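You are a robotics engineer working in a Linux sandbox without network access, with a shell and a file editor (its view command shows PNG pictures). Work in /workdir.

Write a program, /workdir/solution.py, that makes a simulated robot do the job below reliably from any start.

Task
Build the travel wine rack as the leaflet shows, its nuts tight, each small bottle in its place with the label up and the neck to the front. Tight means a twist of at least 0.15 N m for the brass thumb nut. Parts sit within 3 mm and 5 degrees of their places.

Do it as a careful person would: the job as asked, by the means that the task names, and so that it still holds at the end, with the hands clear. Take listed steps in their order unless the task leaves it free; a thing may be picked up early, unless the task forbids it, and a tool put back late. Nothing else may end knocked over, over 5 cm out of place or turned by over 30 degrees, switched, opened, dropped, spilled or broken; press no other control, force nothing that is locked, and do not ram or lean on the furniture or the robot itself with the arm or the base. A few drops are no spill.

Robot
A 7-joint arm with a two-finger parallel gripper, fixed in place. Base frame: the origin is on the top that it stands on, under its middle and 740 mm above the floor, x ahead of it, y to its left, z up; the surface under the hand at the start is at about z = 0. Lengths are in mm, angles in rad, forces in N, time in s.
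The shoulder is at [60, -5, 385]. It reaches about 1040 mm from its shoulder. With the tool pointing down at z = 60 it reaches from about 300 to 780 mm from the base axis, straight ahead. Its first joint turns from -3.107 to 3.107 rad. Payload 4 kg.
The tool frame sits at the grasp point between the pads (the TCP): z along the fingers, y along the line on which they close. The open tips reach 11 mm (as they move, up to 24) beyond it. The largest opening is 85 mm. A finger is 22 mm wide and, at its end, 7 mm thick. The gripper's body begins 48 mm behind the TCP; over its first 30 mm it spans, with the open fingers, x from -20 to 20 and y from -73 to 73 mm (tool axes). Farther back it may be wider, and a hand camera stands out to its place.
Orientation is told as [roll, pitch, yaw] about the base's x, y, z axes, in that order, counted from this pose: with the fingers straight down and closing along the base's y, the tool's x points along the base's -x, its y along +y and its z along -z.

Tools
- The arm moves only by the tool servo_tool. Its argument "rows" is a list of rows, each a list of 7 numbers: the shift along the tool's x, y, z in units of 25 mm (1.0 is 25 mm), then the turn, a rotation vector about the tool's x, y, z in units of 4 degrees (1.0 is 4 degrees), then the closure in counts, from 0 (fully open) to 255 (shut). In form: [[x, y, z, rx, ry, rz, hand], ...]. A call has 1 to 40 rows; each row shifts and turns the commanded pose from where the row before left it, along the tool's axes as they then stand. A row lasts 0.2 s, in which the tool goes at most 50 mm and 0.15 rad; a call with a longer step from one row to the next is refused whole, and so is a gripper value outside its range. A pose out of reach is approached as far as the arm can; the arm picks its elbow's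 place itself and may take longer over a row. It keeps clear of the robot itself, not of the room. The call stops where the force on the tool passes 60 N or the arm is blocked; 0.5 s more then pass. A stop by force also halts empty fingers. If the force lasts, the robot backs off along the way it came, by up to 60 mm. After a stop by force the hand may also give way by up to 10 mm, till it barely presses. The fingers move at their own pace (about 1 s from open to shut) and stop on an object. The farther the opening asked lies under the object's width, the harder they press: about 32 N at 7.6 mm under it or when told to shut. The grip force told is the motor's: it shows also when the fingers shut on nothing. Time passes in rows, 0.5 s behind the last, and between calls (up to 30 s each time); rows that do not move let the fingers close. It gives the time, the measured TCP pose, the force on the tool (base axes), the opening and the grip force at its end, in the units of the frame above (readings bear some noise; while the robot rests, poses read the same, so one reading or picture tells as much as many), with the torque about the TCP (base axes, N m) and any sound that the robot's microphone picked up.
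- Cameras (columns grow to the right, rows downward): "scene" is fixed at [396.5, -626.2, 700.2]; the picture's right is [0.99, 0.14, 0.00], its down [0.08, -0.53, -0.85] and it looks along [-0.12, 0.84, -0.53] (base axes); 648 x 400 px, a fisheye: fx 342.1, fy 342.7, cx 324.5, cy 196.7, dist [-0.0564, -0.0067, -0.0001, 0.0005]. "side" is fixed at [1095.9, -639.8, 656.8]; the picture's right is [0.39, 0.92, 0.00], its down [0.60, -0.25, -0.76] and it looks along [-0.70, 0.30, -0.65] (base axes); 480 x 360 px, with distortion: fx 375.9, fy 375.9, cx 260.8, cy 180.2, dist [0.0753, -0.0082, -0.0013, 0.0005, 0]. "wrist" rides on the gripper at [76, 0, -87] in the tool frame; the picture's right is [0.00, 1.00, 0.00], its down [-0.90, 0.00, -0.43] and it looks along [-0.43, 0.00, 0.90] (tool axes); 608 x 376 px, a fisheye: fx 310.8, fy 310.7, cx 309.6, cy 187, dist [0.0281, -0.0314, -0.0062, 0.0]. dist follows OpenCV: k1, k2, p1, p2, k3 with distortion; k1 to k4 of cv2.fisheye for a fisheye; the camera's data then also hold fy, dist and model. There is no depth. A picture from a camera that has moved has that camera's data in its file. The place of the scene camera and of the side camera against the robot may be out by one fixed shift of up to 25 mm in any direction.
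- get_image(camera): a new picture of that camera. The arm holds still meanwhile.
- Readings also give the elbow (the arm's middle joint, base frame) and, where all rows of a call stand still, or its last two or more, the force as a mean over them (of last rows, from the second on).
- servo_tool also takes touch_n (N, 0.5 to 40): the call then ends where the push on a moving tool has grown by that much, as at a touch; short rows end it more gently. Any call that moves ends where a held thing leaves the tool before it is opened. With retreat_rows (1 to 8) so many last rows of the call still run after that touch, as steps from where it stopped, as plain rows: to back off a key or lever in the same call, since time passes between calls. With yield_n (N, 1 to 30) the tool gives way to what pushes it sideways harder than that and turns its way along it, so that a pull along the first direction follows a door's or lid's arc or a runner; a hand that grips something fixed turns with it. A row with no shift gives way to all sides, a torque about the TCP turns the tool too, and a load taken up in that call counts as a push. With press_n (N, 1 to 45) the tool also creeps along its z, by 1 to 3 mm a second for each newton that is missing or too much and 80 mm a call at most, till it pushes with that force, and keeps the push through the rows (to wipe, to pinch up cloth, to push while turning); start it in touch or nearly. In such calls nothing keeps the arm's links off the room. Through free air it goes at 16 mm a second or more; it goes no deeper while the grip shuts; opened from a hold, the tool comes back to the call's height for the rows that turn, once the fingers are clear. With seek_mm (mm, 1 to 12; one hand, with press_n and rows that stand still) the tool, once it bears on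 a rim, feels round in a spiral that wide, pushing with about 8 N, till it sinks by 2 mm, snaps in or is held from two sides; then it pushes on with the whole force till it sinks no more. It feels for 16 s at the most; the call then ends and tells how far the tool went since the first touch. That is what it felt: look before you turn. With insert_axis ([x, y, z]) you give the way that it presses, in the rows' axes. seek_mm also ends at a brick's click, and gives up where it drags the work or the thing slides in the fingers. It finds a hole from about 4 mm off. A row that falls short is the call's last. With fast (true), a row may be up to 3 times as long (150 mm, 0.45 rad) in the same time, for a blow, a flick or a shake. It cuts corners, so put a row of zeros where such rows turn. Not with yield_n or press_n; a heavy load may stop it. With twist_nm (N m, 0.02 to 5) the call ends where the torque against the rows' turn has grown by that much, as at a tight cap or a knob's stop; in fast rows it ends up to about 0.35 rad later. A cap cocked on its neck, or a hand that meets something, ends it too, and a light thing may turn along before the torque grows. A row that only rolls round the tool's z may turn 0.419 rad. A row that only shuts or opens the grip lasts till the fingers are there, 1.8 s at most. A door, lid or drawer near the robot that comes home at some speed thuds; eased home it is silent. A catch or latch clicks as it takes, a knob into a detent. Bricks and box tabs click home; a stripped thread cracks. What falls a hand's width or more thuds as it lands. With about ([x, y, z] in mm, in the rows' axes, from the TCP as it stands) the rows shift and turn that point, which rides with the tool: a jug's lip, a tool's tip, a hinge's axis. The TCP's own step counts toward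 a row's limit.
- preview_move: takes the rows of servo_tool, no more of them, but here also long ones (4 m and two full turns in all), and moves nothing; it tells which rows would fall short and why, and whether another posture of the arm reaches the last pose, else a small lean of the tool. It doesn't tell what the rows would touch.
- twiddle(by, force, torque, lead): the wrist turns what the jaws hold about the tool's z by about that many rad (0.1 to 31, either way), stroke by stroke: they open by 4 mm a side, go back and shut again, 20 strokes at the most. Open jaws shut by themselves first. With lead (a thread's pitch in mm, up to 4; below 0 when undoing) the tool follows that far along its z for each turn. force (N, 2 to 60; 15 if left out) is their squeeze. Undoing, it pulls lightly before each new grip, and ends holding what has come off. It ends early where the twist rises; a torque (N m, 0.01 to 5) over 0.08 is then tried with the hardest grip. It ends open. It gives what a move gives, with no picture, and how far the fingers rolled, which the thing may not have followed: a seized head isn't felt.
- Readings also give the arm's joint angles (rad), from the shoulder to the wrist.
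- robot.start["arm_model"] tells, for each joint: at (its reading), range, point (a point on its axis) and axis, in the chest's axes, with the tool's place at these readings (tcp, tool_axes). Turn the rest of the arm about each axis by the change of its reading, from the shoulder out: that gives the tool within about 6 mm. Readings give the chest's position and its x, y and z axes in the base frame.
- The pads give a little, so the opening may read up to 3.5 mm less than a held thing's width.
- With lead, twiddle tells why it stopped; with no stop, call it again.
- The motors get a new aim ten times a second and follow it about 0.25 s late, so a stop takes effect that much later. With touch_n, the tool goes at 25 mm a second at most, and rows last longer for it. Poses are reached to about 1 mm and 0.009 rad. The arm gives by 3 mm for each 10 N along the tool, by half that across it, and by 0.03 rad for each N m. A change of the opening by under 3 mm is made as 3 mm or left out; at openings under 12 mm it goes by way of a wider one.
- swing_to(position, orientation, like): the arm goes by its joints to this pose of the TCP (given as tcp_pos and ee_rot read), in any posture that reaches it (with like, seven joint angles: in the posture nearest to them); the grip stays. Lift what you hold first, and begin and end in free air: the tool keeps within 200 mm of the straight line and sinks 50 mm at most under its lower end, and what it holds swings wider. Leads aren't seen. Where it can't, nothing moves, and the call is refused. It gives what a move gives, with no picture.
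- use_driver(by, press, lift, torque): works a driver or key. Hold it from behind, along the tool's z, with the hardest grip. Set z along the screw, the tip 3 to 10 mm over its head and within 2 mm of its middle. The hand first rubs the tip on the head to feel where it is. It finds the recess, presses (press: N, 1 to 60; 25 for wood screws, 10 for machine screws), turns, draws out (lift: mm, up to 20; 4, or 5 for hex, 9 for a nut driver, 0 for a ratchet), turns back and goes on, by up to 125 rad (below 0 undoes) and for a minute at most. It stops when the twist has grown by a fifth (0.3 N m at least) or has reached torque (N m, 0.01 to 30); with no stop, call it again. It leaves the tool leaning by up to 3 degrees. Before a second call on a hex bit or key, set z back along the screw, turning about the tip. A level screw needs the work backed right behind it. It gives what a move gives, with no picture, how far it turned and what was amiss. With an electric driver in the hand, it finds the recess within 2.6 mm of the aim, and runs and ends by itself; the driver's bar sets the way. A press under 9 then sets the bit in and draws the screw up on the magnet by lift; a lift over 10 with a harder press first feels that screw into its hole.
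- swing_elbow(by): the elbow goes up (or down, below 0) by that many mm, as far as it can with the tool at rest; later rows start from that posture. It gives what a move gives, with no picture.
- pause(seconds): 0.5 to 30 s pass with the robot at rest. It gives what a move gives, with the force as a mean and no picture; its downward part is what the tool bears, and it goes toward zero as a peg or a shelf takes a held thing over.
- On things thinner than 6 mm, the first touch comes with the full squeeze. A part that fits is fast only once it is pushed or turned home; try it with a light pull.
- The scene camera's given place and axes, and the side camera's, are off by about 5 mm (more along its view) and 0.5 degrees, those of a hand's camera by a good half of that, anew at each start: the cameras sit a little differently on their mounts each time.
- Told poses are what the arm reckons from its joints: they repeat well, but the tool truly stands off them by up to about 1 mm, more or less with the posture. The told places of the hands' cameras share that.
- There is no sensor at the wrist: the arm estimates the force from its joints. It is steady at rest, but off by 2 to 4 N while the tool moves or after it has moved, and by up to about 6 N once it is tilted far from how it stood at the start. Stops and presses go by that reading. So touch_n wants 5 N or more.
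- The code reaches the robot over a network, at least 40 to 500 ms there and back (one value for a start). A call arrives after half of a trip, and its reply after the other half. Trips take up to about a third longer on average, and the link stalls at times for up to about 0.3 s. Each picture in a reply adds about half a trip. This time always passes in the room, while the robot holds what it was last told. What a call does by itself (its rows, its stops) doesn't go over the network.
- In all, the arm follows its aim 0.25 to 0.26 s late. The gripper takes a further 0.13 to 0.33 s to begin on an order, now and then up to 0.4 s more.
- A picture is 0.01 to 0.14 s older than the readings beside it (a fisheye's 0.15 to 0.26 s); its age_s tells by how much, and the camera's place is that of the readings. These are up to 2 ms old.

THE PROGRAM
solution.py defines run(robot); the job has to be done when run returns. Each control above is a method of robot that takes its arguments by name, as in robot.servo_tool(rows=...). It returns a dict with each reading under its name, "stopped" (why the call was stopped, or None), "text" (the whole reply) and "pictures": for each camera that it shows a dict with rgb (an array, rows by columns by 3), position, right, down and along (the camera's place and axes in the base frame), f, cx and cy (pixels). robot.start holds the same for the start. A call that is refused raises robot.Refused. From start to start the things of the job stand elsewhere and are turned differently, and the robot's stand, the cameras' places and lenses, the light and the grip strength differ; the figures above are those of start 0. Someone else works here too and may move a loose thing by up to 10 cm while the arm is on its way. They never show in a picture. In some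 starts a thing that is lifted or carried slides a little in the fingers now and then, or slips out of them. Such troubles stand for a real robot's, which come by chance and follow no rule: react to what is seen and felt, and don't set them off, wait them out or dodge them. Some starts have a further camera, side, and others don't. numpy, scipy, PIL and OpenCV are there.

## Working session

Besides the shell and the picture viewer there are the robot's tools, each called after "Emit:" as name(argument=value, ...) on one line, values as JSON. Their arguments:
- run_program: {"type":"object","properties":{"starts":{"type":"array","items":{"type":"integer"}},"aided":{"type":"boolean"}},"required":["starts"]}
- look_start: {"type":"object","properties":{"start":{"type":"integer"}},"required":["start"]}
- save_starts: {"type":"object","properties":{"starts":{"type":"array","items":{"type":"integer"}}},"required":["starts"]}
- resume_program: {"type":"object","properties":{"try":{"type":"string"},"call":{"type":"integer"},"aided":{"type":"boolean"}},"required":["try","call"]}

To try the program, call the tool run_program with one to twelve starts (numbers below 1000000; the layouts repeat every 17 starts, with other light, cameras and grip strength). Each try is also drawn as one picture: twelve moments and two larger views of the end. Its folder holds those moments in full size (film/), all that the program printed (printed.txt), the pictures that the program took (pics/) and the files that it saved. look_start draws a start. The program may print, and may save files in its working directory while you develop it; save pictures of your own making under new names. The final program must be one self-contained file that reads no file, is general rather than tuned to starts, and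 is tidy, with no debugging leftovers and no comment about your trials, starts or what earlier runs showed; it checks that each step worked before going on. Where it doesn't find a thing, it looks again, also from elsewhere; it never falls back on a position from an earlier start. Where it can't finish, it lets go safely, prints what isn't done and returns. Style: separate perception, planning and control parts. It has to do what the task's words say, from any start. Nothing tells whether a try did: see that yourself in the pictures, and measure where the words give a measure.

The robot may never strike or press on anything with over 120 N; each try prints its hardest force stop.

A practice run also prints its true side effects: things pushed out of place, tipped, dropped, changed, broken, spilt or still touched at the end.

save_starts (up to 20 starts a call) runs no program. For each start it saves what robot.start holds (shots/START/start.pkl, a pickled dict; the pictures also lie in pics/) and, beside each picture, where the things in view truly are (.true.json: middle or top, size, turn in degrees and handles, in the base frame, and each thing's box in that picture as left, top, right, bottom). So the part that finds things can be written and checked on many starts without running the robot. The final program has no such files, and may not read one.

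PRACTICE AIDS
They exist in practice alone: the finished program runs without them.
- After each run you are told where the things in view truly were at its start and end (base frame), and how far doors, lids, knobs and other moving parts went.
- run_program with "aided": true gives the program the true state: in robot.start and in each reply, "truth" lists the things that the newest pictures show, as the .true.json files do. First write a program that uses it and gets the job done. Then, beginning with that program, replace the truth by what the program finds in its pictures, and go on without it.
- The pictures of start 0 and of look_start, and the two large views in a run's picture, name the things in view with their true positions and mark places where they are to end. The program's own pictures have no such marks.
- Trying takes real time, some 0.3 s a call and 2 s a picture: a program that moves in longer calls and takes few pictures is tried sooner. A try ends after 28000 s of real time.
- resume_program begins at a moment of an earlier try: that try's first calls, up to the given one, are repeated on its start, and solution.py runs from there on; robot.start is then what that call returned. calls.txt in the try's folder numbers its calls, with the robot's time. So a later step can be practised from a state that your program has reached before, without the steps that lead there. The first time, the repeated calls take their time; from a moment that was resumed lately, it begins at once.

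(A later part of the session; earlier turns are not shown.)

```bash
cd /workdir; cut -c1-190 runs/013_start38/log.txt | grep -v "^    land\|^    grip" | awk '/== TAKE/{n++} n>=1' | head -150
```

```text
== TAKE rail [735.5 157.3 5.0 -0.0 -0.0 45.1] to [0.0 40.0 16.0 0.0 0.0 0.0] pitch,roll [0.0 0.0] c60
  L25  rail [-0.3 0.1 0.3 -0.0 0.0 -0.1] q1.00 end1.0 hole1.0 lip1.0 top1.0
  L26  rail [0.3 0.0 0.7 0.0 0.0 0.0] q0.98 end1.0 hole1.0 lip1.0 top1.0
    >to c66 t170 [735.2 158.9 31.5] e [-0.2 1.6 -1.4 0.1 0.1 0.1] F [0.6 0.8 1.6] T [0.18 0.11 -0.06] w 25.9 J [-0.04 0.55] 0.56 
  L27  rail [0.1 -0.0 0.0 -0.0 -0.0 -0.0] q0.95 lip0.8 top0.9
  L28 HELD rail [0.1 0.3 -0.0 0.0 -0.3 0.2] q0.96 lip0.9 top0.9
  L29 HELD rail [-0.1 -0.0 0.0 0.0 0.1 0.1] q0.94 lip0.9 top0.9
  L29  base [-0.0 -0.1 -0.3 0.0 -0.0 0.1] q1.00 rod1.0 slab1.0
    >to c81 t197 [324.3 141.0 164.4] e [-0.4 -0.9 -2.0 -0.0 0.1 0.0] F [1.0 -0.3 0.1] T [0.09 0.22 -0.01] w 16.0 J [-0.07 0.23] 0.30 
      z 138.2
    >to c84 t203 [324.5 141.7 154.4] e [-0.2 -0.2 -0.0 -0.0 0.1 0.0] F [-0.2 -0.9 -0.3] T [0.47 -0.07 -0.04] w 16.0 J [-0.06 0.23] 0.30 
      z 128.2
  L30 HELD rail [0.0 0.0 -0.1 0.0 -0.0 0.0] q0.92 lip1.0 top0.8
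    >to c87 t211 [324.1 141.7 46.5] e [-0.4 -0.3 -1.0 0.0 0.1 0.1] F [2.0 -0.9 0.1] T [0.26 0.41 -0.08] w 16.0 J [0.00 0.21] 0.30 
      z 20.2
    >to c88 t212 [324.8 142.3 43.2] e [0.0 0.0 0.0 0.0 0.0 0.0] F [1.1 -0.1 0.3] T [-0.01 0.13 -0.09] w 16.0 J [0.00 0.21] 0.30 stopped in row 5: the force on the tool changed by as much as 
      z 16.9
== TAKE rail [326.4 -330.8 5.0 -0.0 -0.0 47.7] to [0.0 -40.0 16.0 0.0 0.0 180.0] pitch,roll [0.0 0.0] c90
    swing_elbow c92 t224 [325.3 -331.1 245.0] e [0.0 0.0 0.0 0.0 0.0 0.0] F [1.9 0.2 -1.0] T [0.05 0.26 0.08] w 25.9 J [0.43 -1.17] -1.42 
  L31  rail [-0.1 -0.2 0.4 -0.0 -0.0 -0.0] q0.98 end1.0 hole1.0 lip1.0 top1.0
  L32  rail [0.0 0.3 0.5 -0.0 -0.0 -0.0] q1.00 end1.0 hole1.0 lip1.0 top1.0
    >to c97 t232 [326.7 -331.0 33.2] e [0.5 -0.2 0.5 0.1 0.1 -0.2] F [0.6 -0.6 1.3] T [0.20 0.00 -0.11] w 25.9 J [0.20 -0.96] -1.42 
  L33  rail [-0.2 -0.1 -0.1 0.0 0.0 -0.0] q0.94 lip0.9 top0.9
  L34 HELD rail [-0.1 -0.1 0.1 -0.0 0.3 0.1] q0.94 lip0.9 top0.9
  L35 HELD rail [0.0 0.0 0.0 -0.0 -0.1 0.0] q0.95 lip0.9 top0.9
  L35  base [-0.8 -0.1 -0.1 -0.0 0.0 -0.1] q0.96 rod0.7 slab1.0
    >to c109 t255 [380.0 84.6 166.4] e [-0.5 0.1 -0.9 -0.1 -0.1 -0.0] F [1.4 -0.7 -0.7] T [0.15 0.30 -0.09] w 16.0 J [-0.34 0.15] 0.52 
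      z 139.1
    >to c113 t263 [380.3 84.4 154.6] e [-0.2 -0.1 -0.7 -0.1 -0.1 -0.0] F [1.8 0.9 0.4] T [0.04 0.15 0.07] w 16.0 J [-0.32 0.13] 0.52 
      z 127.3
  L36 HELD rail [0.1 0.0 -0.1 0.0 -0.2 0.0] q0.96 lip1.0 top0.9
    >to c116 t271 [380.4 84.7 46.3] e [0.0 0.1 -2.1 -0.3 0.0 -0.0] F [0.5 0.2 0.5] T [0.17 -0.02 0.18] w 16.0 J [-0.05 0.03] 0.52 
      z 18.9
    >to c117 t273 [380.4 84.3 43.8] e [0.0 0.0 0.0 0.0 0.0 0.0] F [0.2 0.9 0.3] T [0.10 0.05 0.11] w 16.0 J [-0.04 0.03] 0.53 stopped in row 4: the force on the tool changed by as much as wa
      z 16.4
== TAKE red bottle [164.9 -221.9 29.5 -0.0 0.0 137.6] to [-68.0 -37.0 58.5 0.0 0.0 -90.0] pitch,roll [-6.0 -3.0] c119
  L37  red bottle [0.9 -0.5 -0.1 -0.0 0.0 0.1] q0.92 body1.0 cap0.9 collar0.9 crown1.0 heel0.2 label01.0 label10.9
  L38  red bottle [0.3 0.4 0.6 -0.0 -0.0 0.1] q0.88 body0.9 cap1.0 collar0.4 crown1.0 heel0.5 label00.9 label10.9
    >to c125 t291 [179.2 -234.9 37.5] e [-0.0 0.2 1.4 0.0 0.3 -0.0] F [0.2 -0.2 1.0] T [0.22 -0.03 0.18] w 55.3 J [0.00 0.47] 0.37 
  L39  red bottle [-0.4 0.1 0.6 0.0 0.0 0.2] q0.69 body0.9 cap0.2 collar0.0 heel0.3 label00.8 label10.9
  L40 HELD red bottle [-0.3 0.1 0.0 -0.0 0.2 -0.1] q0.67 body0.7 cap0.2 collar0.0 heel0.2 label00.9 label10.9
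    swing_elbow c135 t313 [316.5 52.1 246.1] e [0.0 0.0 0.0 0.0 0.0 0.0] F [0.9 -0.7 -4.0] T [0.32 0.15 0.10] w 49.1 J [-0.30 1.79] 2.02 
  L41 HELD red bottle [-1.2 0.1 0.5 0.0 0.6 0.0] q0.75 body0.8 cap0.1 collar0.3 heel0.7 label01.0 label10.9
  L41  base [0.9 0.4 0.1 -0.0 -0.0 0.1] q0.87 rod0.8 slab1.0 tip0.2
    >to c138 t320 [317.9 53.0 67.6] e [0.1 0.2 0.1 0.1 -0.1 0.1] F [1.1 -0.3 -3.6] T [0.09 0.10 -0.05] w 49.1 J [0.30 1.34] 2.01 
      z 62.6
    >to c140 t323 [317.8 52.5 65.9] e [0.0 0.0 0.0 0.0 0.0 0.0] F [1.1 -0.6 -1.7] T [0.30 0.18 -0.04] w 49.1 J [0.30 1.34] 2.01 stopped in row 5: the force on the tool changed by as much as 
      z 60.9
== TAKE blue bottle [217.2 -168.8 29.5 -0.0 -0.0 -42.5] to [68.0 -37.0 58.5 0.0 0.0 -90.0] pitch,roll [-5.8 -15.0] c142
    swing_elbow c144 t336 [188.8 -190.8 245.9] e [0.0 0.0 0.0 0.0 0.0 0.0] F [2.2 0.6 -1.0] T [-0.03 0.24 0.19] w 55.6 J [0.50 0.83] 0.49 
  L42  blue bottle [-0.7 0.6 0.0 -0.0 -0.0 -0.1] q0.90 body0.8 cap0.9 collar1.0 heel0.2 label01.0 label11.0 seam1.0
  L43  blue bottle [0.3 -0.6 1.1 -0.0 -0.0 0.0] q0.86 body0.8 cap0.9 collar1.0 heel0.3 label01.0 label10.9 seam0.8
    >to c149 t344 [201.8 -156.8 39.1] e [0.6 0.5 -0.1 0.1 0.0 0.1] F [0.8 0.9 -0.1] T [-0.17 0.20 0.22] w 55.6 J [-0.29 1.52] 0.40 
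  L44  blue bottle [0.1 -0.1 0.6 -0.0 -0.0 0.2] q0.91 body0.8 cap0.9 collar1.0 label01.0 label10.9
  L45 HELD blue bottle [0.2 0.3 0.3 0.0 -0.5 -0.2] q0.90 body0.7 cap1.0 collar1.0 label00.8 label11.0
  L46 HELD blue bottle [-0.1 -0.0 -0.1 0.0 0.1 0.1] q0.95 body0.9 cap0.9 collar1.0 label00.9 label11.0
  L46  base [-0.5 -0.8 -0.1 0.0 0.0 0.0] q0.74 rod0.9 slab0.6 tip0.0
    >to c161 t370 [411.5 147.5 70.7] e [-0.2 0.6 0.1 0.1 0.1 0.3] F [1.7 0.8 -3.6] T [0.03 0.18 0.11] w 49.7 J [-0.42 -0.14] -0.96 
      z 62.5
    >to c168 t385 [411.7 146.9 68.2] e [0.0 0.0 0.0 0.0 0.0 0.0] F [0.7 -0.4 -3.2] T [0.21 0.09 -0.12] w 49.7 J [-0.43 -0.15] -0.97 stopped in row 5: the force on the tool changed by as much
      z 60.1
== TAKE white bottle [709.3 327.4 29.5 0.0 -0.0 135.1] to [0.0 -37.0 58.5 0.0 0.0 -90.0] pitch,roll [0.0 3.0] c170
  L47  white bottle [-0.8 0.2 0.3 -0.0 0.0 -0.0] q0.92 body0.9 cap0.9 collar1.0 heel0.0 label01.0 label11.0
  L48  white bottle [-0.4 0.1 0.7 0.0 0.0 0.0] q0.81 body0.7 cap0.8 collar1.0 heel0.0 label00.9 label10.9
    >to c176 t405 [722.9 313.0 37.2] e [-1.0 1.0 0.6 0.0 -0.0 0.0] F [1.3 -0.7 1.9] T [0.17 0.10 0.15] w 55.6 J [-0.37 1.84] 1.92 
  L49  white bottle [0.3 -0.8 0.6 0.0 0.0 0.0] q0.85 body0.8 cap0.5 collar1.0 label00.8 label11.0
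  L50 HELD white bottle [-0.1 1.4 -0.3 0.0 0.3 0.1] q0.80 body0.5 cap0.5 collar1.0 label00.9 label11.0
  L51 HELD white bottle [0.1 -0.0 0.2 -0.0 -0.0 0.0] q0.82 body0.6 cap0.5 collar1.0 label01.0 label11.0
  L51  base [0.1 0.4 -0.3 -0.0 0.0 -0.1] q0.93 rod1.0 slab0.9 tip0.5
    >to c190 t437 [364.9 101.3 67.0] e [0.3 -0.2 -0.6 0.2 -0.0 0.3] F [1.5 0.0 -1.7] T [0.24 0.24 0.03] w 49.1 J [0.11 -0.82] -1.12 
      z 61.6
    >to c195 t447 [365.0 101.4 65.6] e [0.0 0.0 0.0 0.0 0.0 0.0] F [2.0 -0.4 -1.0] T [0.16 0.19 -0.10] w 49.1 J [0.12 -0.83] -1.14 stopped in row 4: the force on the tool changed by as much 
      z 60.3
== TAKE spacer [509.4 224.2 5.0 0.0 0.0 -150.0] to [-118.0 -40.0 46.0 0.0 0.0 165.0] pitch,roll [-4.0 0.0] c197
  L52  spacer [-0.4 -0.0 -0.0 -0.0 -0.0 -0.0] q1.00 bore1.0 flank1.0 foot1.0 top1.0
  L53  spacer [-0.0 0.1 0.1 0.0 0.0 0.0] q0.96 bore0.5 flank1.0 foot1.0 top1.0
    >to c203 t462 [510.1 224.5 56.0] e [-0.4 -0.3 -1.0 -0.1 0.1 -0.0] F [2.3 0.7 2.5] T [-0.02 0.32 0.04] w 25.6 J [-0.01 0.04] 0.06 
  L54  spacer [-0.0 0.1 0.1 -0.0 -0.0 0.0] q0.91 bore0.5 flank0.9 foot1.0 top0.9
  L55 HELD spacer [-1.3 -0.4 1.4 -0.0 -0.1 0.0] q0.90 bore0.5 flank1.0 foot1.0 top1.0
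  L56 HELD spacer [-0.1 -0.2 0.0 0.0 0.1 0.0] q0.86 bore0.6 flank0.8 foot1.0 top1.0
  L56  base [0.1 0.0 -0.1 -0.0 -0.0 -0.1] q0.87 rod0.8 slab0.9 tip0.9
    >to c213 t478 [298.5 2.5 192.2] e [-0.9 -0.3 0.0 0.0 -0.2 -0.1] F [1.1 -0.7 0.4] T [0.21 0.15 0.06] w 14.4 J [0.02 0.43] 0.47 
      z 139.6
    >to c221 t494 [298.9 3.1 186.9] e [0.0 0.0 0.0 0.0 0.0 0.0] F [1.0 -1.2 -0.6] T [0.16 0.23 0.09] w 14.0 J [0.02 0.42] 0.47 stopped in row 4: the force on the tool changed by as much as w
      z 134.3
  L57 HELD spacer [-1.2 -0.4 1.2 0.0 0.0 0.0] q0.83 bore0.4 flank0.8 foot1.0 top1.0
  L57  base [-0.0 -0.2 -0.1 -0.0 -0.0 0.0] q0.91 rod0.9 slab1.0 tip0.9
    >to c225 t500 [299.3 2.1 192.1] e [0.5 -0.1 0.0 0.3 0.1 0.0] F [0.5 -0.2 1.8] T [0.15 0.03 -0.05] w 14.0 J [0.01 0.45] 0.48 
      z 139.5
    >to c228 t506 [299.0 1.9 179.5] e [0.2 -0.3 -0.6 0.2 0.1 -0.1] F [0.5 -1.0 0.9] T [0.41 0.07 0.00] w 14.0 J [0.01 0.43] 0.48 
      z 126.9
    >to c229 t510 [298.6 2.0 102.7] e [-0.1 -0.3 -0.4 0.2 0.2 0.0] F [-2.2 -2.6 1.4] T [0.26 -0.06 0.17] w 14.0 J [0.04 0.41] 0.48 
      z 50.1
    >to c230 t512 [298.5 2.1 97.6] e [0.0 0.0 0.0 0.0 0.0 0.0] F [-0.5 -0.7 2.8] T [0.08 0.06 0.14] w 14.0 J [0.04 0.41] 0.48 stopped in row 5: the force on the tool changed by as much as wa
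      z 45.0
== TAKE spacer [245.6 -105.7 5.0 0.0 0.0 150.0] to [-118.0 40.0 46.0 0.0 0.0 165.0] pitch,roll [-12.0 0.0] c232
  L58  spacer [-0.2 -0.3 -0.0 0.0 0.0 0.0] q0.99 bore1.0 flank1.0 foot1.0 top1.0
  L59  spacer [0.0 0.3 0.1 -0.0 0.0 -0.0] q0.94 bore0.4 flank1.0 foot1.0 top1.0
    >to c238 t527 [248.7 -106.6 56.9] e [0.7 0.5 0.0 -0.2 0.1 0.0] F [1.2 0.4 1.2] T [0.13 0.11 -0.06] w 25.2 J [0.06 0.31] -0.01 
  L60  spacer [0.0 -0.3 0.3 -0.0 0.0 -0.0] q0.95 bore0.4 flank1.0 foot1.0 top1.0
  L61 HELD spacer [-0.6 0.2 0.5 0.0 0.0 0.0] q0.86 bore0.5 flank0.8 foot1.0 top1.0
  L62 HELD spacer [0.6 -0.2 -0.3 -0.0 0.1 -0.0] q0.80 bore0.6 flank1.0 foot0.5 top1.0
  L62  base [0.4 0.5 0.1 -0.0 -0.0 0.1] q0.82 rod0.7 slab1.0 tip0.8
    >to c251 t549 [243.8 59.7 191.8] e [0.5 0.7 0.2 -0.2 0.1 0.1] F [1.6 0.7 0.2] T [0.00 0.26 0.08] w 14.4 J [-0.05 0.07] 0.16 
      z 139.9
    >to c256 t559 [243.2 58.8 179.5] e [-0.1 -0.2 -0.1 0.3 0.2 -0.1] F [2.2 -1.1 1.0] T [0.34 0.18 -0.05] w 14.4 J [-0.05 0.08] 0.17 
      z 127.5
    >to c257 t563 [243.5 59.2 102.6] e [0.2 0.1 0.0 0.3 0.1 -0.1] F [0.7 -0.3 0.7] T [0.24 0.08 0.00] w 14.4 J [0.01 0.04] 0.17 
      z 50.6
    >to c258 t565 [243.2 59.5 98.5] e [0.0 0.0 0.0 0.0 0.0 0.0] F [1.9 -1.4 1.0] T [0.33 0.30 -0.04] w 14.4 J [0.01 0.03] 0.17 stopped in row 5: the force on the tool changed by as much as w
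      z 46.5
== TAKE spacer [545.3 188.9 5.0 0.0 0.0 -165.0] to [118.0 -40.0 46.0 0.0 0.0 165.0] pitch,roll [0.0 0.0] c260
  L63  spacer [0.1 -0.6 -0.0 -0.0 -0.0 -0.0] q1.00 bore1.0 flank1.0 foot1.0 top1.0
  L64  spacer [0.1 0.3 0.0 0.0 0.0 -0.0] q0.98 bore0.8 flank1.0 foot1.0 top1.0
    >to c266 t580 [545.5 189.9 56.2] e [0.5 0.8 -0.8 0.0 0.0 0.2] F [1.0 0.0 2.2] T [0.11 0.12 0.14] w 25.2 J [-0.01 -0.12] -0.11 
  L65  spacer [0.1 0.4 0.2 0.0 0.0 0.0] q0.94 bore0.4 flank1.0 foot1.0 top0.9
  L66 HELD spacer [-1.0 -0.1 1.2 0.0 0.2 0.0] q0.89 bore0.5 flank1.0 foot1.0 top1.0
  L67 HELD spacer [-0.7 -0.0 0.6 0.0 0.1 0.0] q0.96 bore0.8 flank1.0 foot1.0 top1.0
  L67  base [-0.5 -1.4 -0.0 -0.0 0.0 0.3] q0.88 rod0.7 slab1.0 tip1.0
    >to c279 t601 [464.8 169.0 190.1] e [0.5 0.1 -0.7 0.0 0.1 -0.0] F [0.7 -0.9 0.6] T [0.22 0.01 -0.02] w 14.0 J [-0.09 0.07] 0.14 
      z 138.9
    >to c282 t607 [464.4 169.0 178.6] e [0.1 0.1 -0.2 0.0 0.1 -0.0] F [1.2 -0.1 1.1] T [0.11 0.11 0.10] w 14.0 J [-0.09 0.07] 0.14 
      z 127.4
    >to c283 t611 [464.2 169.0 102.0] e [-0.1 0.0 0.2 0.0 0.1 -0.0] F [1.6 0.5 0.6] T [-0.10 0.12 0.01] w 14.0 J [-0.07 0.05] 0.14 
      z 50.8
    >to c284 t612 [464.4 169.0 97.4] e [0.0 0.0 0.0 0.0 0.0 0.0] F [0.2 0.0 2.1] T [-0.07 -0.04 0.02] w 14.0 J [-0.07 0.05] 0.14 stopped in row 5: the force on the tool changed by as much as
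      z 46.2
== TAKE spacer [208.6 -71.9 5.0 0.0 0.0 150.0] to [118.0 40.0 46.0 0.0 0.0 165.0] pitch,roll [-16.0 0.0] c286
  L68  spacer [-0.3 -0.0 0.0 -0.0 0.0 -0.0] q0.96 bore1.0 flank0.9 foot1.0 top1.0
  L69  spacer [0.2 -0.2 0.1 0.0 0.0 0.0] q0.95 bore0.7 flank1.0 foot1.0 top1.0
    >to c292 t628 [212.4 -74.0 56.7] e [0.5 -0.5 0.0 0.0 -0.2 -0.0] F [1.6 0.1 1.2] T [-0.02 0.12 0.23] w 25.2 J [0.01 0.23] -0.05 
  L70  spacer [-0.2 -0.0 0.4 -0.0 0.0 -0.0] q0.95 bore0.4 flank1.0 foot1.0 top0.9
  L71 HELD spacer [-0.2 -0.4 0.1 0.0 0.1 0.0] q0.92 bore0.5 flank1.0 foot1.0 top1.0
  L72 HELD spacer [0.6 -0.7 -0.3 -0.0 0.1 -0.0] q0.71 bore0.5 flank0.6 foot0.9 top1.0
  L72  base [0.8 0.7 0.1 0.0 -0.0 -0.2] q0.84 rod0.7 slab1.0 tip0.7
    >to c306 t653 [409.9 227.9 190.4] e [-0.2 0.6 -0.3 -0.0 -0.1 0.2] F [1.0 -1.6 2.7] T [0.54 0.01 0.05] w 14.4 J [-0.15 -0.12] -0.04 
      z 139.6
    >to c309 t659 [410.0 227.4 178.4] e [-0.1 0.1 -0.3 -0.0 -0.3 0.0] F [0.9 -1.4 1.4] T [0.38 0.04 0.00] w 14.4 J [-0.14 -0.12] -0.04 
      z 127.6
    >to c310 t663 [410.2 226.9 101.7] e [0.1 -0.5 0.0 -0.1 -0.2 0.0] F [0.9 -1.1 2.3] T [0.46 0.06 0.03] w 14.4 J [-0.13 -0.13] -0.04 
      z 50.9
    >to c311 t665 [410.5 227.1 97.5] e [0.0 0.0 0.0 0.0 0.0 0.0] F [1.6 -1.6 2.4] T [0.44 0.16 -0.06] w 14.4 J [-0.12 -0.13] -0.04 stopped in row 5: the force on the tool changed by as much 
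      z 46.7
== TAKE rail [286.4 -294.5 5.0 -0.0 -0.0 47.7] to [0.0 40.0 98.0 0.0 0.0 180.0] pitch,roll [0.0 0.0] c313
    swing_elbow c315 t675 [285.5 -293.6 246.2] e [0.0 0.0 0.0 0.0 0.0 0.0] F [2.2 0.6 1.3] T [0.09 0.21 -0.21] w 25.2 J [0.52 -1.12] -1.40 
  L73  rail [0.2 0.1 0.3 -0.0 -0.0 0.1] q0.99 end1.0 hole1.0 lip1.0 top1.0
  L74  rail [-0.1 0.0 0.6 -0.0 -0.0 -0.1] q0.99 end1.0 hole1.0 lip1.0 top1.0
    >to c320 t684 [285.9 -294.2 32.7] e [-0.5 0.2 0.0 0.1 0.1 0.3] F [0.9 0.5 1.5] T [0.05 0.12 0.07] w 25.2 J [0.13 -0.81] -1.39 
  L75  rail [-0.1 0.8 -0.3 0.0 -0.0 -0.1] q0.92 lip0.9 top0.9
  L76 HELD rail [0.0 -0.8 0.5 0.0 0.2 0.2] q0.93 lip0.8 top0.9
```

```bash
cd /workdir && wc -l src/*.py dev/dbg.py && tail -n 25 runs/013_start38/log.txt | cut -c1-260
```

```text
  174 src/a_head.py
   75 src/b_cam.py
  200 src/c_shapes.py
  131 src/d_fit.py
  121 src/f_find.py
  116 src/g_scene.py
   64 src/m_plan.py
  236 src/n_grasp.py
   94 src/p_arm.py
  107 src/q_survey.py
  168 src/r_handle.py
   81 src/s_job.py
   69 dev/dbg.py
 1636 total
      z 143.4
  L108 HELD nut [4.4 -0.7 -3.2 -0.0 0.0 -0.0] q0.80 dome0.6 foot1.0
  L108  base [0.0 0.1 0.0 -0.0 -0.0 -0.1] q0.85 rod0.5 slab1.0 tip0.2
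    >to c498 t1041 [241.4 55.3 165.7] e [0.0 0.0 0.0 0.0 0.0 0.0] F [0.6 -1.3 1.6] T [0.48 0.01 -0.07] w 20.3 J [-0.14 0.22] 0.71 stopped in row 3: the force on the tool changed by as much as was asked; the commanded pose now lies on the ro
      z 143.5
  L109 HELD nut [2.4 -0.1 -1.5 0.0 0.0 0.0] q0.83 dome0.7 foot1.0
  L109  base [0.1 0.1 0.1 -0.0 -0.0 0.0] q0.85 rod0.5 slab1.0 tip0.2
    >to c502 t1046 [239.6 55.9 165.3] e [0.0 0.0 0.0 0.0 0.0 0.0] F [0.5 -0.7 3.2] T [0.48 0.00 -0.05] w 20.3 J [-0.15 0.23] 0.72 stopped in row 3: the force on the tool changed by as much as was asked; the commanded pose now lies on the ro
      z 144.4
  L110 HELD nut [4.2 0.5 -3.7 0.0 -0.0 -0.0] q0.62 dome0.7 foot0.5
  L110  base [-0.1 -0.1 0.0 -0.0 -0.0 0.1] q0.84 rod0.5 slab1.0 tip0.0
    >to c506 t1052 [238.9 55.2 165.2] e [0.0 0.0 0.0 0.0 0.0 0.0] F [2.2 -1.0 1.4] T [0.54 0.01 -0.09] w 20.3 J [-0.15 0.22] 0.72 stopped in row 3: the force on the tool changed by as much as was asked; the commanded pose now lies on the ro
      z 144.3
  L111 HELD nut [3.6 -0.2 -2.6 0.0 -0.0 0.0] q0.80 dome0.6 foot1.0
  L111  base [0.1 -0.2 -0.1 0.0 -0.0 -0.1] q0.86 rod0.5 slab1.0 tip0.2
    >to c510 t1058 [237.9 55.0 165.2] e [0.0 0.0 0.0 0.0 0.0 0.0] F [0.7 1.1 1.6] T [0.03 0.11 -0.08] w 20.3 J [-0.15 0.21] 0.72 stopped in row 3: the force on the tool changed by as much as was asked; the commanded pose now lies on the ro
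      z 144.3
  L112 HELD nut [4.5 -0.2 -3.2 0.0 0.0 0.0] q0.62 dome0.2 foot1.0
  L112  base [-0.2 0.5 -0.0 0.0 -0.0 -0.0] q0.87 rod0.5 slab1.0 tip0.3
    >to c514 t1063 [237.3 53.2 165.1] e [0.0 0.0 0.0 0.0 0.0 0.0] F [0.8 -0.9 2.6] T [0.25 0.08 -0.06] w 20.3 J [-0.15 0.21] 0.72 stopped in row 3: the force on the tool changed by as much as was asked; the commanded pose now lies on the ro
      z 144.2
  L113 HELD nut [4.5 -0.3 -3.1 0.0 0.0 0.0] q0.62 dome0.2 foot1.0
  L113  base [0.2 -0.2 -0.1 0.0 0.0 -0.0] q0.85 rod0.5 slab1.0 tip0.3
    >to c518 t1069 [238.1 52.3 165.0] e [0.0 0.0 0.0 0.0 0.0 0.0] F [1.4 -0.1 1.5] T [0.34 0.26 0.03] w 20.3 J [-0.15 0.21] 0.73 stopped in row 3: the force on the tool changed by as much as was asked; the commanded pose now lies on the ro
      z 144.1
```

```bash
cd /workdir && cat src/a_head.py src/c_shapes.py
```

```text
"""Builds the travel wine rack: rails, bottles, spacers, rails, nuts, bottles.

The file has five parts: what is known of the parts and the hand, perception,
planning, control, and the job itself.  Lengths are in mm, angles in rad.
"""
from functools import lru_cache
from heapq import heappop, heappush
from itertools import groupby, product

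import cv2
import numpy as np
from scipy import ndimage
from scipy.spatial import ConvexHull
from scipy.spatial.transform import Rotation

# =============================================================================
# Knowledge: the kit, the leaflet and the hand
# =============================================================================
# The rack's frame: origin on the table under the slab's middle, x to the right
# and y to the back as seen from the front, which bears the brass strip.
SLAB = np.array([270.0, 150.0, 16.0])
ROD_X, ROD_Y, ROD_R, ROD_TOP = 118.0, 40.0, 3.0, 136.0
STRIP_HALF = 65.0

# A rail's frame: origin under its middle, x along it.
RAIL = np.array([260.0, 16.0, 30.0])
HOLE_R = 3.3
CRADLE_PITCH, CRADLE_R, CRADLE_DEPTH = 68.0, 25.0, 12.0

# Spacers and nuts have their origin under their middle.
SPACER_R, SPACER_H, BORE_R = 7.3, 52.0, 3.7
NUT_R, NUT_H, NUT_WALL = 10.5, 22.0, 12.0
THREAD_PITCH = 1.0

# A bottle's frame: origin in its middle, x to the neck, z through the label.
BOTTLE_R, BOTTLE_HALF, CAP_R = 24.5, 95.0, 12.6
LABEL_X, LABEL_ARC = (-65.0, 10.0), 1.25
SHOULDER_X, CAP_X = 24.0, 55.0
BOTTLE_BALANCE = -20.0

# The leaflet: the heights of the tiers, and the bottles from left to right.
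LOWER_Z = SLAB[2]
SPACER_Z = LOWER_Z + RAIL[2]
UPPER_Z = SPACER_Z + SPACER_H
NUT_Z = UPPER_Z + RAIL[2]
LOWER_ROW, UPPER_ROW = ("red", "white", "blue"), ("yellow", "green", "purple")
BOTTLE_Y, BOTTLE_OVER_RAIL = -37.0, RAIL[2] - CRADLE_DEPTH + BOTTLE_R

TRAY_Z = 5.0

TOOL_DOWN = np.diag([-1.0, 1.0, -1.0])
UP = np.array([0.0, 0.0, 1.0])


class Trouble(Exception):
    """A step that could not be done."""


class Mishap(Trouble):
    """Something went wrong that another try may put right."""


def turn(vector):
    return Rotation.from_rotvec(vector).as_matrix()


def wrap(angle, period=2 * np.pi):
    return (angle + period / 2) % period - period / 2


class Pose:
    """A rigid placement.  Called on points, it carries them to the outer frame."""

    def __init__(self, p=(0, 0, 0), R=np.eye(3)):
        self.p, self.R = np.array(p, float), np.array(R, float)

    @staticmethod
    def flat(x, y, z, yaw=0.0):
        return Pose([x, y, z], turn([0, 0, yaw]))

    def __call__(self, points):
        return np.asarray(points, float) @ self.R.T + self.p

    def __matmul__(self, other):
        return Pose(self(other.p), self.R @ other.R)

    @property
    def inverse(self):
        return Pose(-self.R.T @ self.p, self.R.T)

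    @property
    def yaw(self):
        return np.arctan2(self.R[1, 0], self.R[0, 0])

    def shifted(self, by):
        return Pose(self.p + by, self.R)

    def nudged(self, step):
        """This pose, shifted and turned along its own axes."""
        return self @ Pose(step[:3], turn(step[3:6]))

    def step_to(self, other):
        rel = self.inverse @ other
        return np.concatenate([rel.p, Rotation.from_matrix(rel.R).as_rotvec()])


def box(xs, ys, zs):
    return np.array([[x, y, z] for x in xs for y in ys for z in zs], float)


def spokes(first, last, count):
    angles = np.linspace(first, last, count)
    return np.column_stack([np.cos(angles), np.sin(angles), np.zeros(count)])


def turned(*rings):
    """The corners of a body of revolution round z, from (radius, z) pairs."""
    return np.vstack([radius * spokes(0, 2 * np.pi, 17)[1:] + z * UP for radius, z in rings])


class Solid:
    """A convex body, given by its corners."""

    def __init__(self, corners):
        self.corners = corners
        faces = np.unique(ConvexHull(corners).equations.round(5), axis=0)
        self.normals, self.levels = faces[:, :3], faces[:, 3]

    def distance(self, points):
        return (self.normals @ points.T + self.levels[:, None]).max(0)

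    def skin(self, spacing):
        """Points all over its surface."""
        grid = box(*(np.linspace(low, high, int((high - low) / spacing) + 2)
                     for low, high in zip(self.corners.min(0), self.corners.max(0))))
        heights = grid @ self.normals.T + self.levels
        onto = grid - heights.max(1)[:, None] * self.normals[heights.argmax(1)]
        return onto[np.abs(heights.max(1)) < spacing / 2]

    def crosses(self, start, ends, margin):
        """Which of the lines from start to these ends come within the margin."""
        rate = (ends - start) @ self.normals.T + 1e-9
        share = (margin - self.normals @ start - self.levels) / rate
        return np.where(rate < 0, share, 0).max(1) < np.where(rate > 0, share, 1).min(1)


def tip_reach(opening):
    """How far the fingertips reach beyond the TCP at this opening."""
    return np.sqrt(57.3 ** 2 - (opening / 2 - 5.6) ** 2) - 32.9


def finger_hulls(opening):
    """The fingers and their knuckles as convex point sets in the tool frame."""
    half, tip = opening / 2, tip_reach(opening)
    hulls = []
    for side in (-1, 1):
        hulls.append(np.vstack([box((-11, 11), (side * half, side * (half + 7.5)), (tip, tip - 38)),
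                                box((-8, 8), (side * (half + 13.7),), (tip - 9, tip - 38))]))
        hulls.append(np.vstack([box((-14, 14), (side * half, side * (half + 14)), (tip - 38,)),
                                box((-12, 12), (side * (half + 31),), (tip - 46,)),
                                box((-20, 20), (side * 8, side * 66), (-80,))]))
    return hulls


def body_hulls():
    """The gripper's body and wrist, the camera, and the two boxes beside it."""
    return [turned((36, -70), (46, -100), (46, -190)), box((62, 98), (-14, 14), (-80, -135)),
            box((30, 80), (-48, 48), (-135, -190)), box((-65, -35), (-20, 20), (-95, -145))]


@lru_cache(None)
def hand_solids(opening):
    """The room that the hand takes up on the last of its way in, in the tool frame."""
    return [Solid(np.vstack([hull, hull - 30 * UP])) for hull in finger_hulls(opening) + body_hulls()]

# =============================================================================
# Perception: the outlines that the parts show to an eye, in their own frames
# =============================================================================
ROD_FEET = box((-ROD_X, ROD_X), (-ROD_Y, ROD_Y), (0,))
LYING = Pose(R=[[0, 0, 1], [0, -1, 0], [1, 0, 0]])


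class Edge:
    """A curve of a part.  `out` points away from the part, where it is a border."""

    def __init__(self, points, out=None, weight=1.0, tag=""):
        self.points, self.weight, self.tag = np.asarray(points, float), weight, tag
        self.out = np.zeros_like(self.points) + (0 if out is None else out)


def line(a, b, spacing=2.0):
    count = max(3, int(np.linalg.norm(np.subtract(b, a)) / spacing))
    return np.linspace(a, b, count)


def grazing(eye, radius):
    """The bearing of an eye from the z axis, and half the arc it sees of a cylinder."""
    return np.arctan2(eye[1], eye[0]), np.arccos(min(1.0, radius / max(np.hypot(eye[0], eye[1]), 1e-6)))


def flanks(eye, radius, low, high, spacing=1.5, **how):
    """The two side lines of a cylinder round the z axis."""
    bearing, half = grazing(eye, radius)
    if half < 0.5:
        return []
    return [Edge(line(low * UP, high * UP, spacing) + radius * out, out, **how)
            for out in spokes(bearing - half, bearing + half, 2)]


def rim(radius, z, first=0.0, last=2 * np.pi, border=1.0, spacing=1.2, **how):
    out = spokes(first, last, max(5, int(radius * (last - first) / spacing)))
    return Edge(radius * out + z * UP, border * out, **how)


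def near_rim(eye, radius, z, share=0.85, **how):
    bearing, half = grazing(eye, radius)
    return [rim(radius, z, bearing - share * half, bearing + share * half, **how)] if half > 0.5 else []


def placed(edges, pose):
    return [Edge(pose(e.points), e.out @ pose.R.T, e.weight, e.tag) for e in edges]


def rod_edges(eye):
    edges = flanks(eye, ROD_R, SLAB[2] + 3, ROD_TOP - 1.5, 2.0, tag="rod")
    bearing, _ = grazing(eye, ROD_R)
    return edges + [rim(ROD_R - 0.3, ROD_TOP - 0.3, bearing + 1.8, bearing + 2 * np.pi - 1.8, tag="tip")]


def base_edges(eye):
    x, y, z = SLAB * [0.5, 0.5, 1]
    edges = []
    for s in (-1, 1):
        edges.append(Edge(line([4 - x, s * y, z], [x - 4, s * y, z], 3), [0, s, 0], tag="slab"))
        edges.append(Edge(line([s * x, 4 - y, z], [s * x, y - 4, z], 3), [s, 0, 0], tag="slab"))
    for foot in ROD_FEET:
        edges += placed(rod_edges(eye - foot), Pose(foot))
    return edges


def rail_top(x):
    """The height of a rail's top along it."""
    across = np.abs(x - CRADLE_PITCH * np.clip(np.round(x / CRADLE_PITCH), -1, 1))
    hollow = np.sqrt(np.maximum(CRADLE_R ** 2 - across ** 2, 0)) - CRADLE_R + CRADLE_DEPTH
    return RAIL[2] - np.maximum(hollow, 0)


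def rail_edges(eye):
    x, y, z = RAIL * [0.5, 0.5, 1]
    xs = np.linspace(2 - x, x - 2, 130)
    lip = np.sqrt(CRADLE_R ** 2 - (CRADLE_R - CRADLE_DEPTH) ** 2)
    edges = []
    for s in (-1, 1):
        wall_seen = s * eye[1] > y + 0.05 * eye[2]
        top = np.column_stack([xs, np.full(len(xs), s * y), rail_top(xs)])
        if wall_seen:
            edges.append(Edge(top, weight=0.5, tag="ridge"))
            edges.append(Edge(line([2 - x, s * y, 0], [x - 2, s * y, 0]), [0, s, 0], 0.5, "foot"))
        else:
            edges.append(Edge(top, [0, s, 0], tag="top"))
        if s * eye[0] < x:
            edges.append(Edge(line([s * x, 1.5 - y, z], [s * x, y - 1.5, z], 1.5), [s, 0, 0], tag="end"))
        edges += placed([rim(HOLE_R, z, border=0, weight=1.5, tag="hole")], Pose([s * ROD_X, 0, 0]))
        for middle in (-CRADLE_PITCH, 0, CRADLE_PITCH):
            at = middle + s * lip
            edges.append(Edge(line([at, 1.5 - y, z], [at, y - 1.5, z], 1.5), tag="lip"))
    return edges


def spacer_edges(eye):
    edges = flanks(eye, SPACER_R, 1.5, SPACER_H - 1.5, tag="flank")
    edges += near_rim(eye, SPACER_R, 0.2, weight=0.7, tag="foot")
    bearing, half = grazing(eye, SPACER_R)
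    edges.append(rim(SPACER_R, SPACER_H - 0.2, bearing + half, bearing + 2 * np.pi - half, tag="top"))
    edges.append(rim(BORE_R, SPACER_H - 0.3, border=0, weight=0.4, tag="bore"))
    return edges


def nut_edges(eye):
    edges = flanks(eye, NUT_R, 1.5, NUT_WALL - 1, 1.2, tag="flank")
    edges += near_rim(eye, NUT_R, 0.3, tag="foot")
    radii = np.array([NUT_R, NUT_R, NUT_H - NUT_WALL])
    sight = (eye - NUT_WALL * UP) / radii
    distance = np.linalg.norm(sight)
    side = np.cross(sight, UP + 1e-6)
    side /= np.linalg.norm(side)
    over = np.cross(side, sight / distance)
    arc = spokes(-0.05, np.pi + 0.05, 28)
    out = arc[:, :1] * side + arc[:, 1:2] * over
    dome = sight / distance ** 2 + out * np.sqrt(1 - distance ** -2)
    return edges + [Edge(dome * radii + NUT_WALL * UP, out, tag="dome")]


def bottle_edges(eye):
    """Worked out with the bottle stood on its foot, its label towards x."""
    eye = LYING.inverse(eye)
    bearing, half = grazing(eye, BOTTLE_R)
    edges = flanks(eye, BOTTLE_R, 4 - BOTTLE_HALF, SHOULDER_X, 3, weight=0.5, tag="body")
    edges += flanks(eye, CAP_R, CAP_X + 2, BOTTLE_HALF - 2, 2, tag="cap")
    edges += near_rim(eye, CAP_R, CAP_X, 0.7, border=0, tag="collar")
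    edges += near_rim(eye, CAP_R, BOTTLE_HALF, 0.7, border=0, tag="crown")
    edges += near_rim(eye, BOTTLE_R - 0.5, -BOTTLE_HALF, 0.7, border=0, weight=0.4, spacing=2, tag="heel")
    first, last = max(0.08 - LABEL_ARC, bearing - 0.85 * half), min(LABEL_ARC - 0.08, bearing + 0.85 * half)
    if last > first + 0.2:
        edges += [rim(BOTTLE_R, at, first, last, 0, 1.5, tag="label%d" % i) for i, at in enumerate(LABEL_X)]
    for side in (-LABEL_ARC, LABEL_ARC):
        if abs(wrap(side - bearing)) < 0.8 * half:
            seam = line((LABEL_X[0] + 2) * UP, (LABEL_X[1] - 2) * UP, 3)
            edges.append(Edge(seam + BOTTLE_R * spokes(side, side, 1), tag="seam"))
    return placed(edges, LYING)



def rail_hulls():
    x, y, z = RAIL * [0.5, 0.5, 1]
    hulls = [box((-x, x), (-y, y), (0, z - CRADLE_DEPTH))]
    for low, high in ((-x, -89), (-47, -21), (21, 47), (89, x)):
        hulls.append(np.vstack([box((low, high), (-y, y), (z,)),
                                box((max(low - 13, -x), min(high + 13, x)), (-y, y), (z - CRADLE_DEPTH,))]))
    return hulls


class Kind:
    """A kind of part: its outline, its bulk, its width in a grip, and the height
    of its origin over what it rests on."""

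    def __init__(self, name, outline, hulls, width=0.0, rest=0.0):
        self.name, self.outline, self.width, self.rest = name, outline, width, rest
        self.solids = [Solid(hull) for hull in hulls]
        self.corners = np.vstack(hulls)
        self.cores = np.array([hull.mean(0) for hull in hulls])
        self.skin = np.vstack([solid.skin(5.0) for solid in self.solids])
        self.bounds = Solid(box(*zip(self.corners.min(0), self.corners.max(0))))


BASE = Kind("base", base_edges, [box((-SLAB[0] / 2, SLAB[0] / 2), (-SLAB[1] / 2, SLAB[1] / 2), (0, SLAB[2]))]
            + [turned((ROD_R, SLAB[2]), (ROD_R, ROD_TOP)) + foot for foot in ROD_FEET])
RAILS = Kind("rail", rail_edges, rail_hulls(), RAIL[1])
SPACERS = Kind("spacer", spacer_edges, [turned((SPACER_R, 0), (SPACER_R, SPACER_H))], 2 * SPACER_R)
NUTS = Kind("nut", nut_edges, [turned((NUT_R, 0), (NUT_R, NUT_WALL + 2), (4, NUT_H))], 2 * NUT_R)
BOTTLES = Kind("bottle", bottle_edges,
               [LYING(turned((BOTTLE_R, -BOTTLE_HALF), (BOTTLE_R, SHOULDER_X), (21, 37), (CAP_R, 48))),
                LYING(turned((CAP_R, 48), (CAP_R, BOTTLE_HALF)))], 2 * BOTTLE_R, BOTTLE_R)
ROUND = (SPACERS, NUTS)


class Part:
    """One thing on the bench."""

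    def __init__(self, kind, pose, colour=None, views=()):
        self.kind, self.pose, self.colour, self.views = kind, pose, colour, views
        self.fitted = False

    def __str__(self):
        return " ".join(filter(None, (self.colour, self.kind.name)))

    def overlaps(self, other):
        return min(a.clearance(b.pose(b.kind.cores)) for a, b in ((self, other), (other, self))) < 3

    def clearance(self, points, enough=15.0):
        """How near these points come to the part, up to `enough`."""
        local = self.pose.inverse(points)
        local = local[self.kind.bounds.distance(local) < enough]
        return min(solid.distance(local).min(initial=enough) for solid in self.kind.solids)

    def hides(self, eye, points):
        """Which of these points the part hides from an eye."""
        sight = points - eye
        ends = self.pose.inverse(points - 4 * sight / np.linalg.norm(sight, axis=1, keepdims=True))
        eye = self.pose.inverse(eye)
        hidden = self.kind.bounds.crosses(eye, ends, 1.0)
        if hidden.any():
            hidden[hidden] = np.any([solid.crosses(eye, ends[hidden], 1.0) for solid in self.kind.solids], 0)
        return hidden
```

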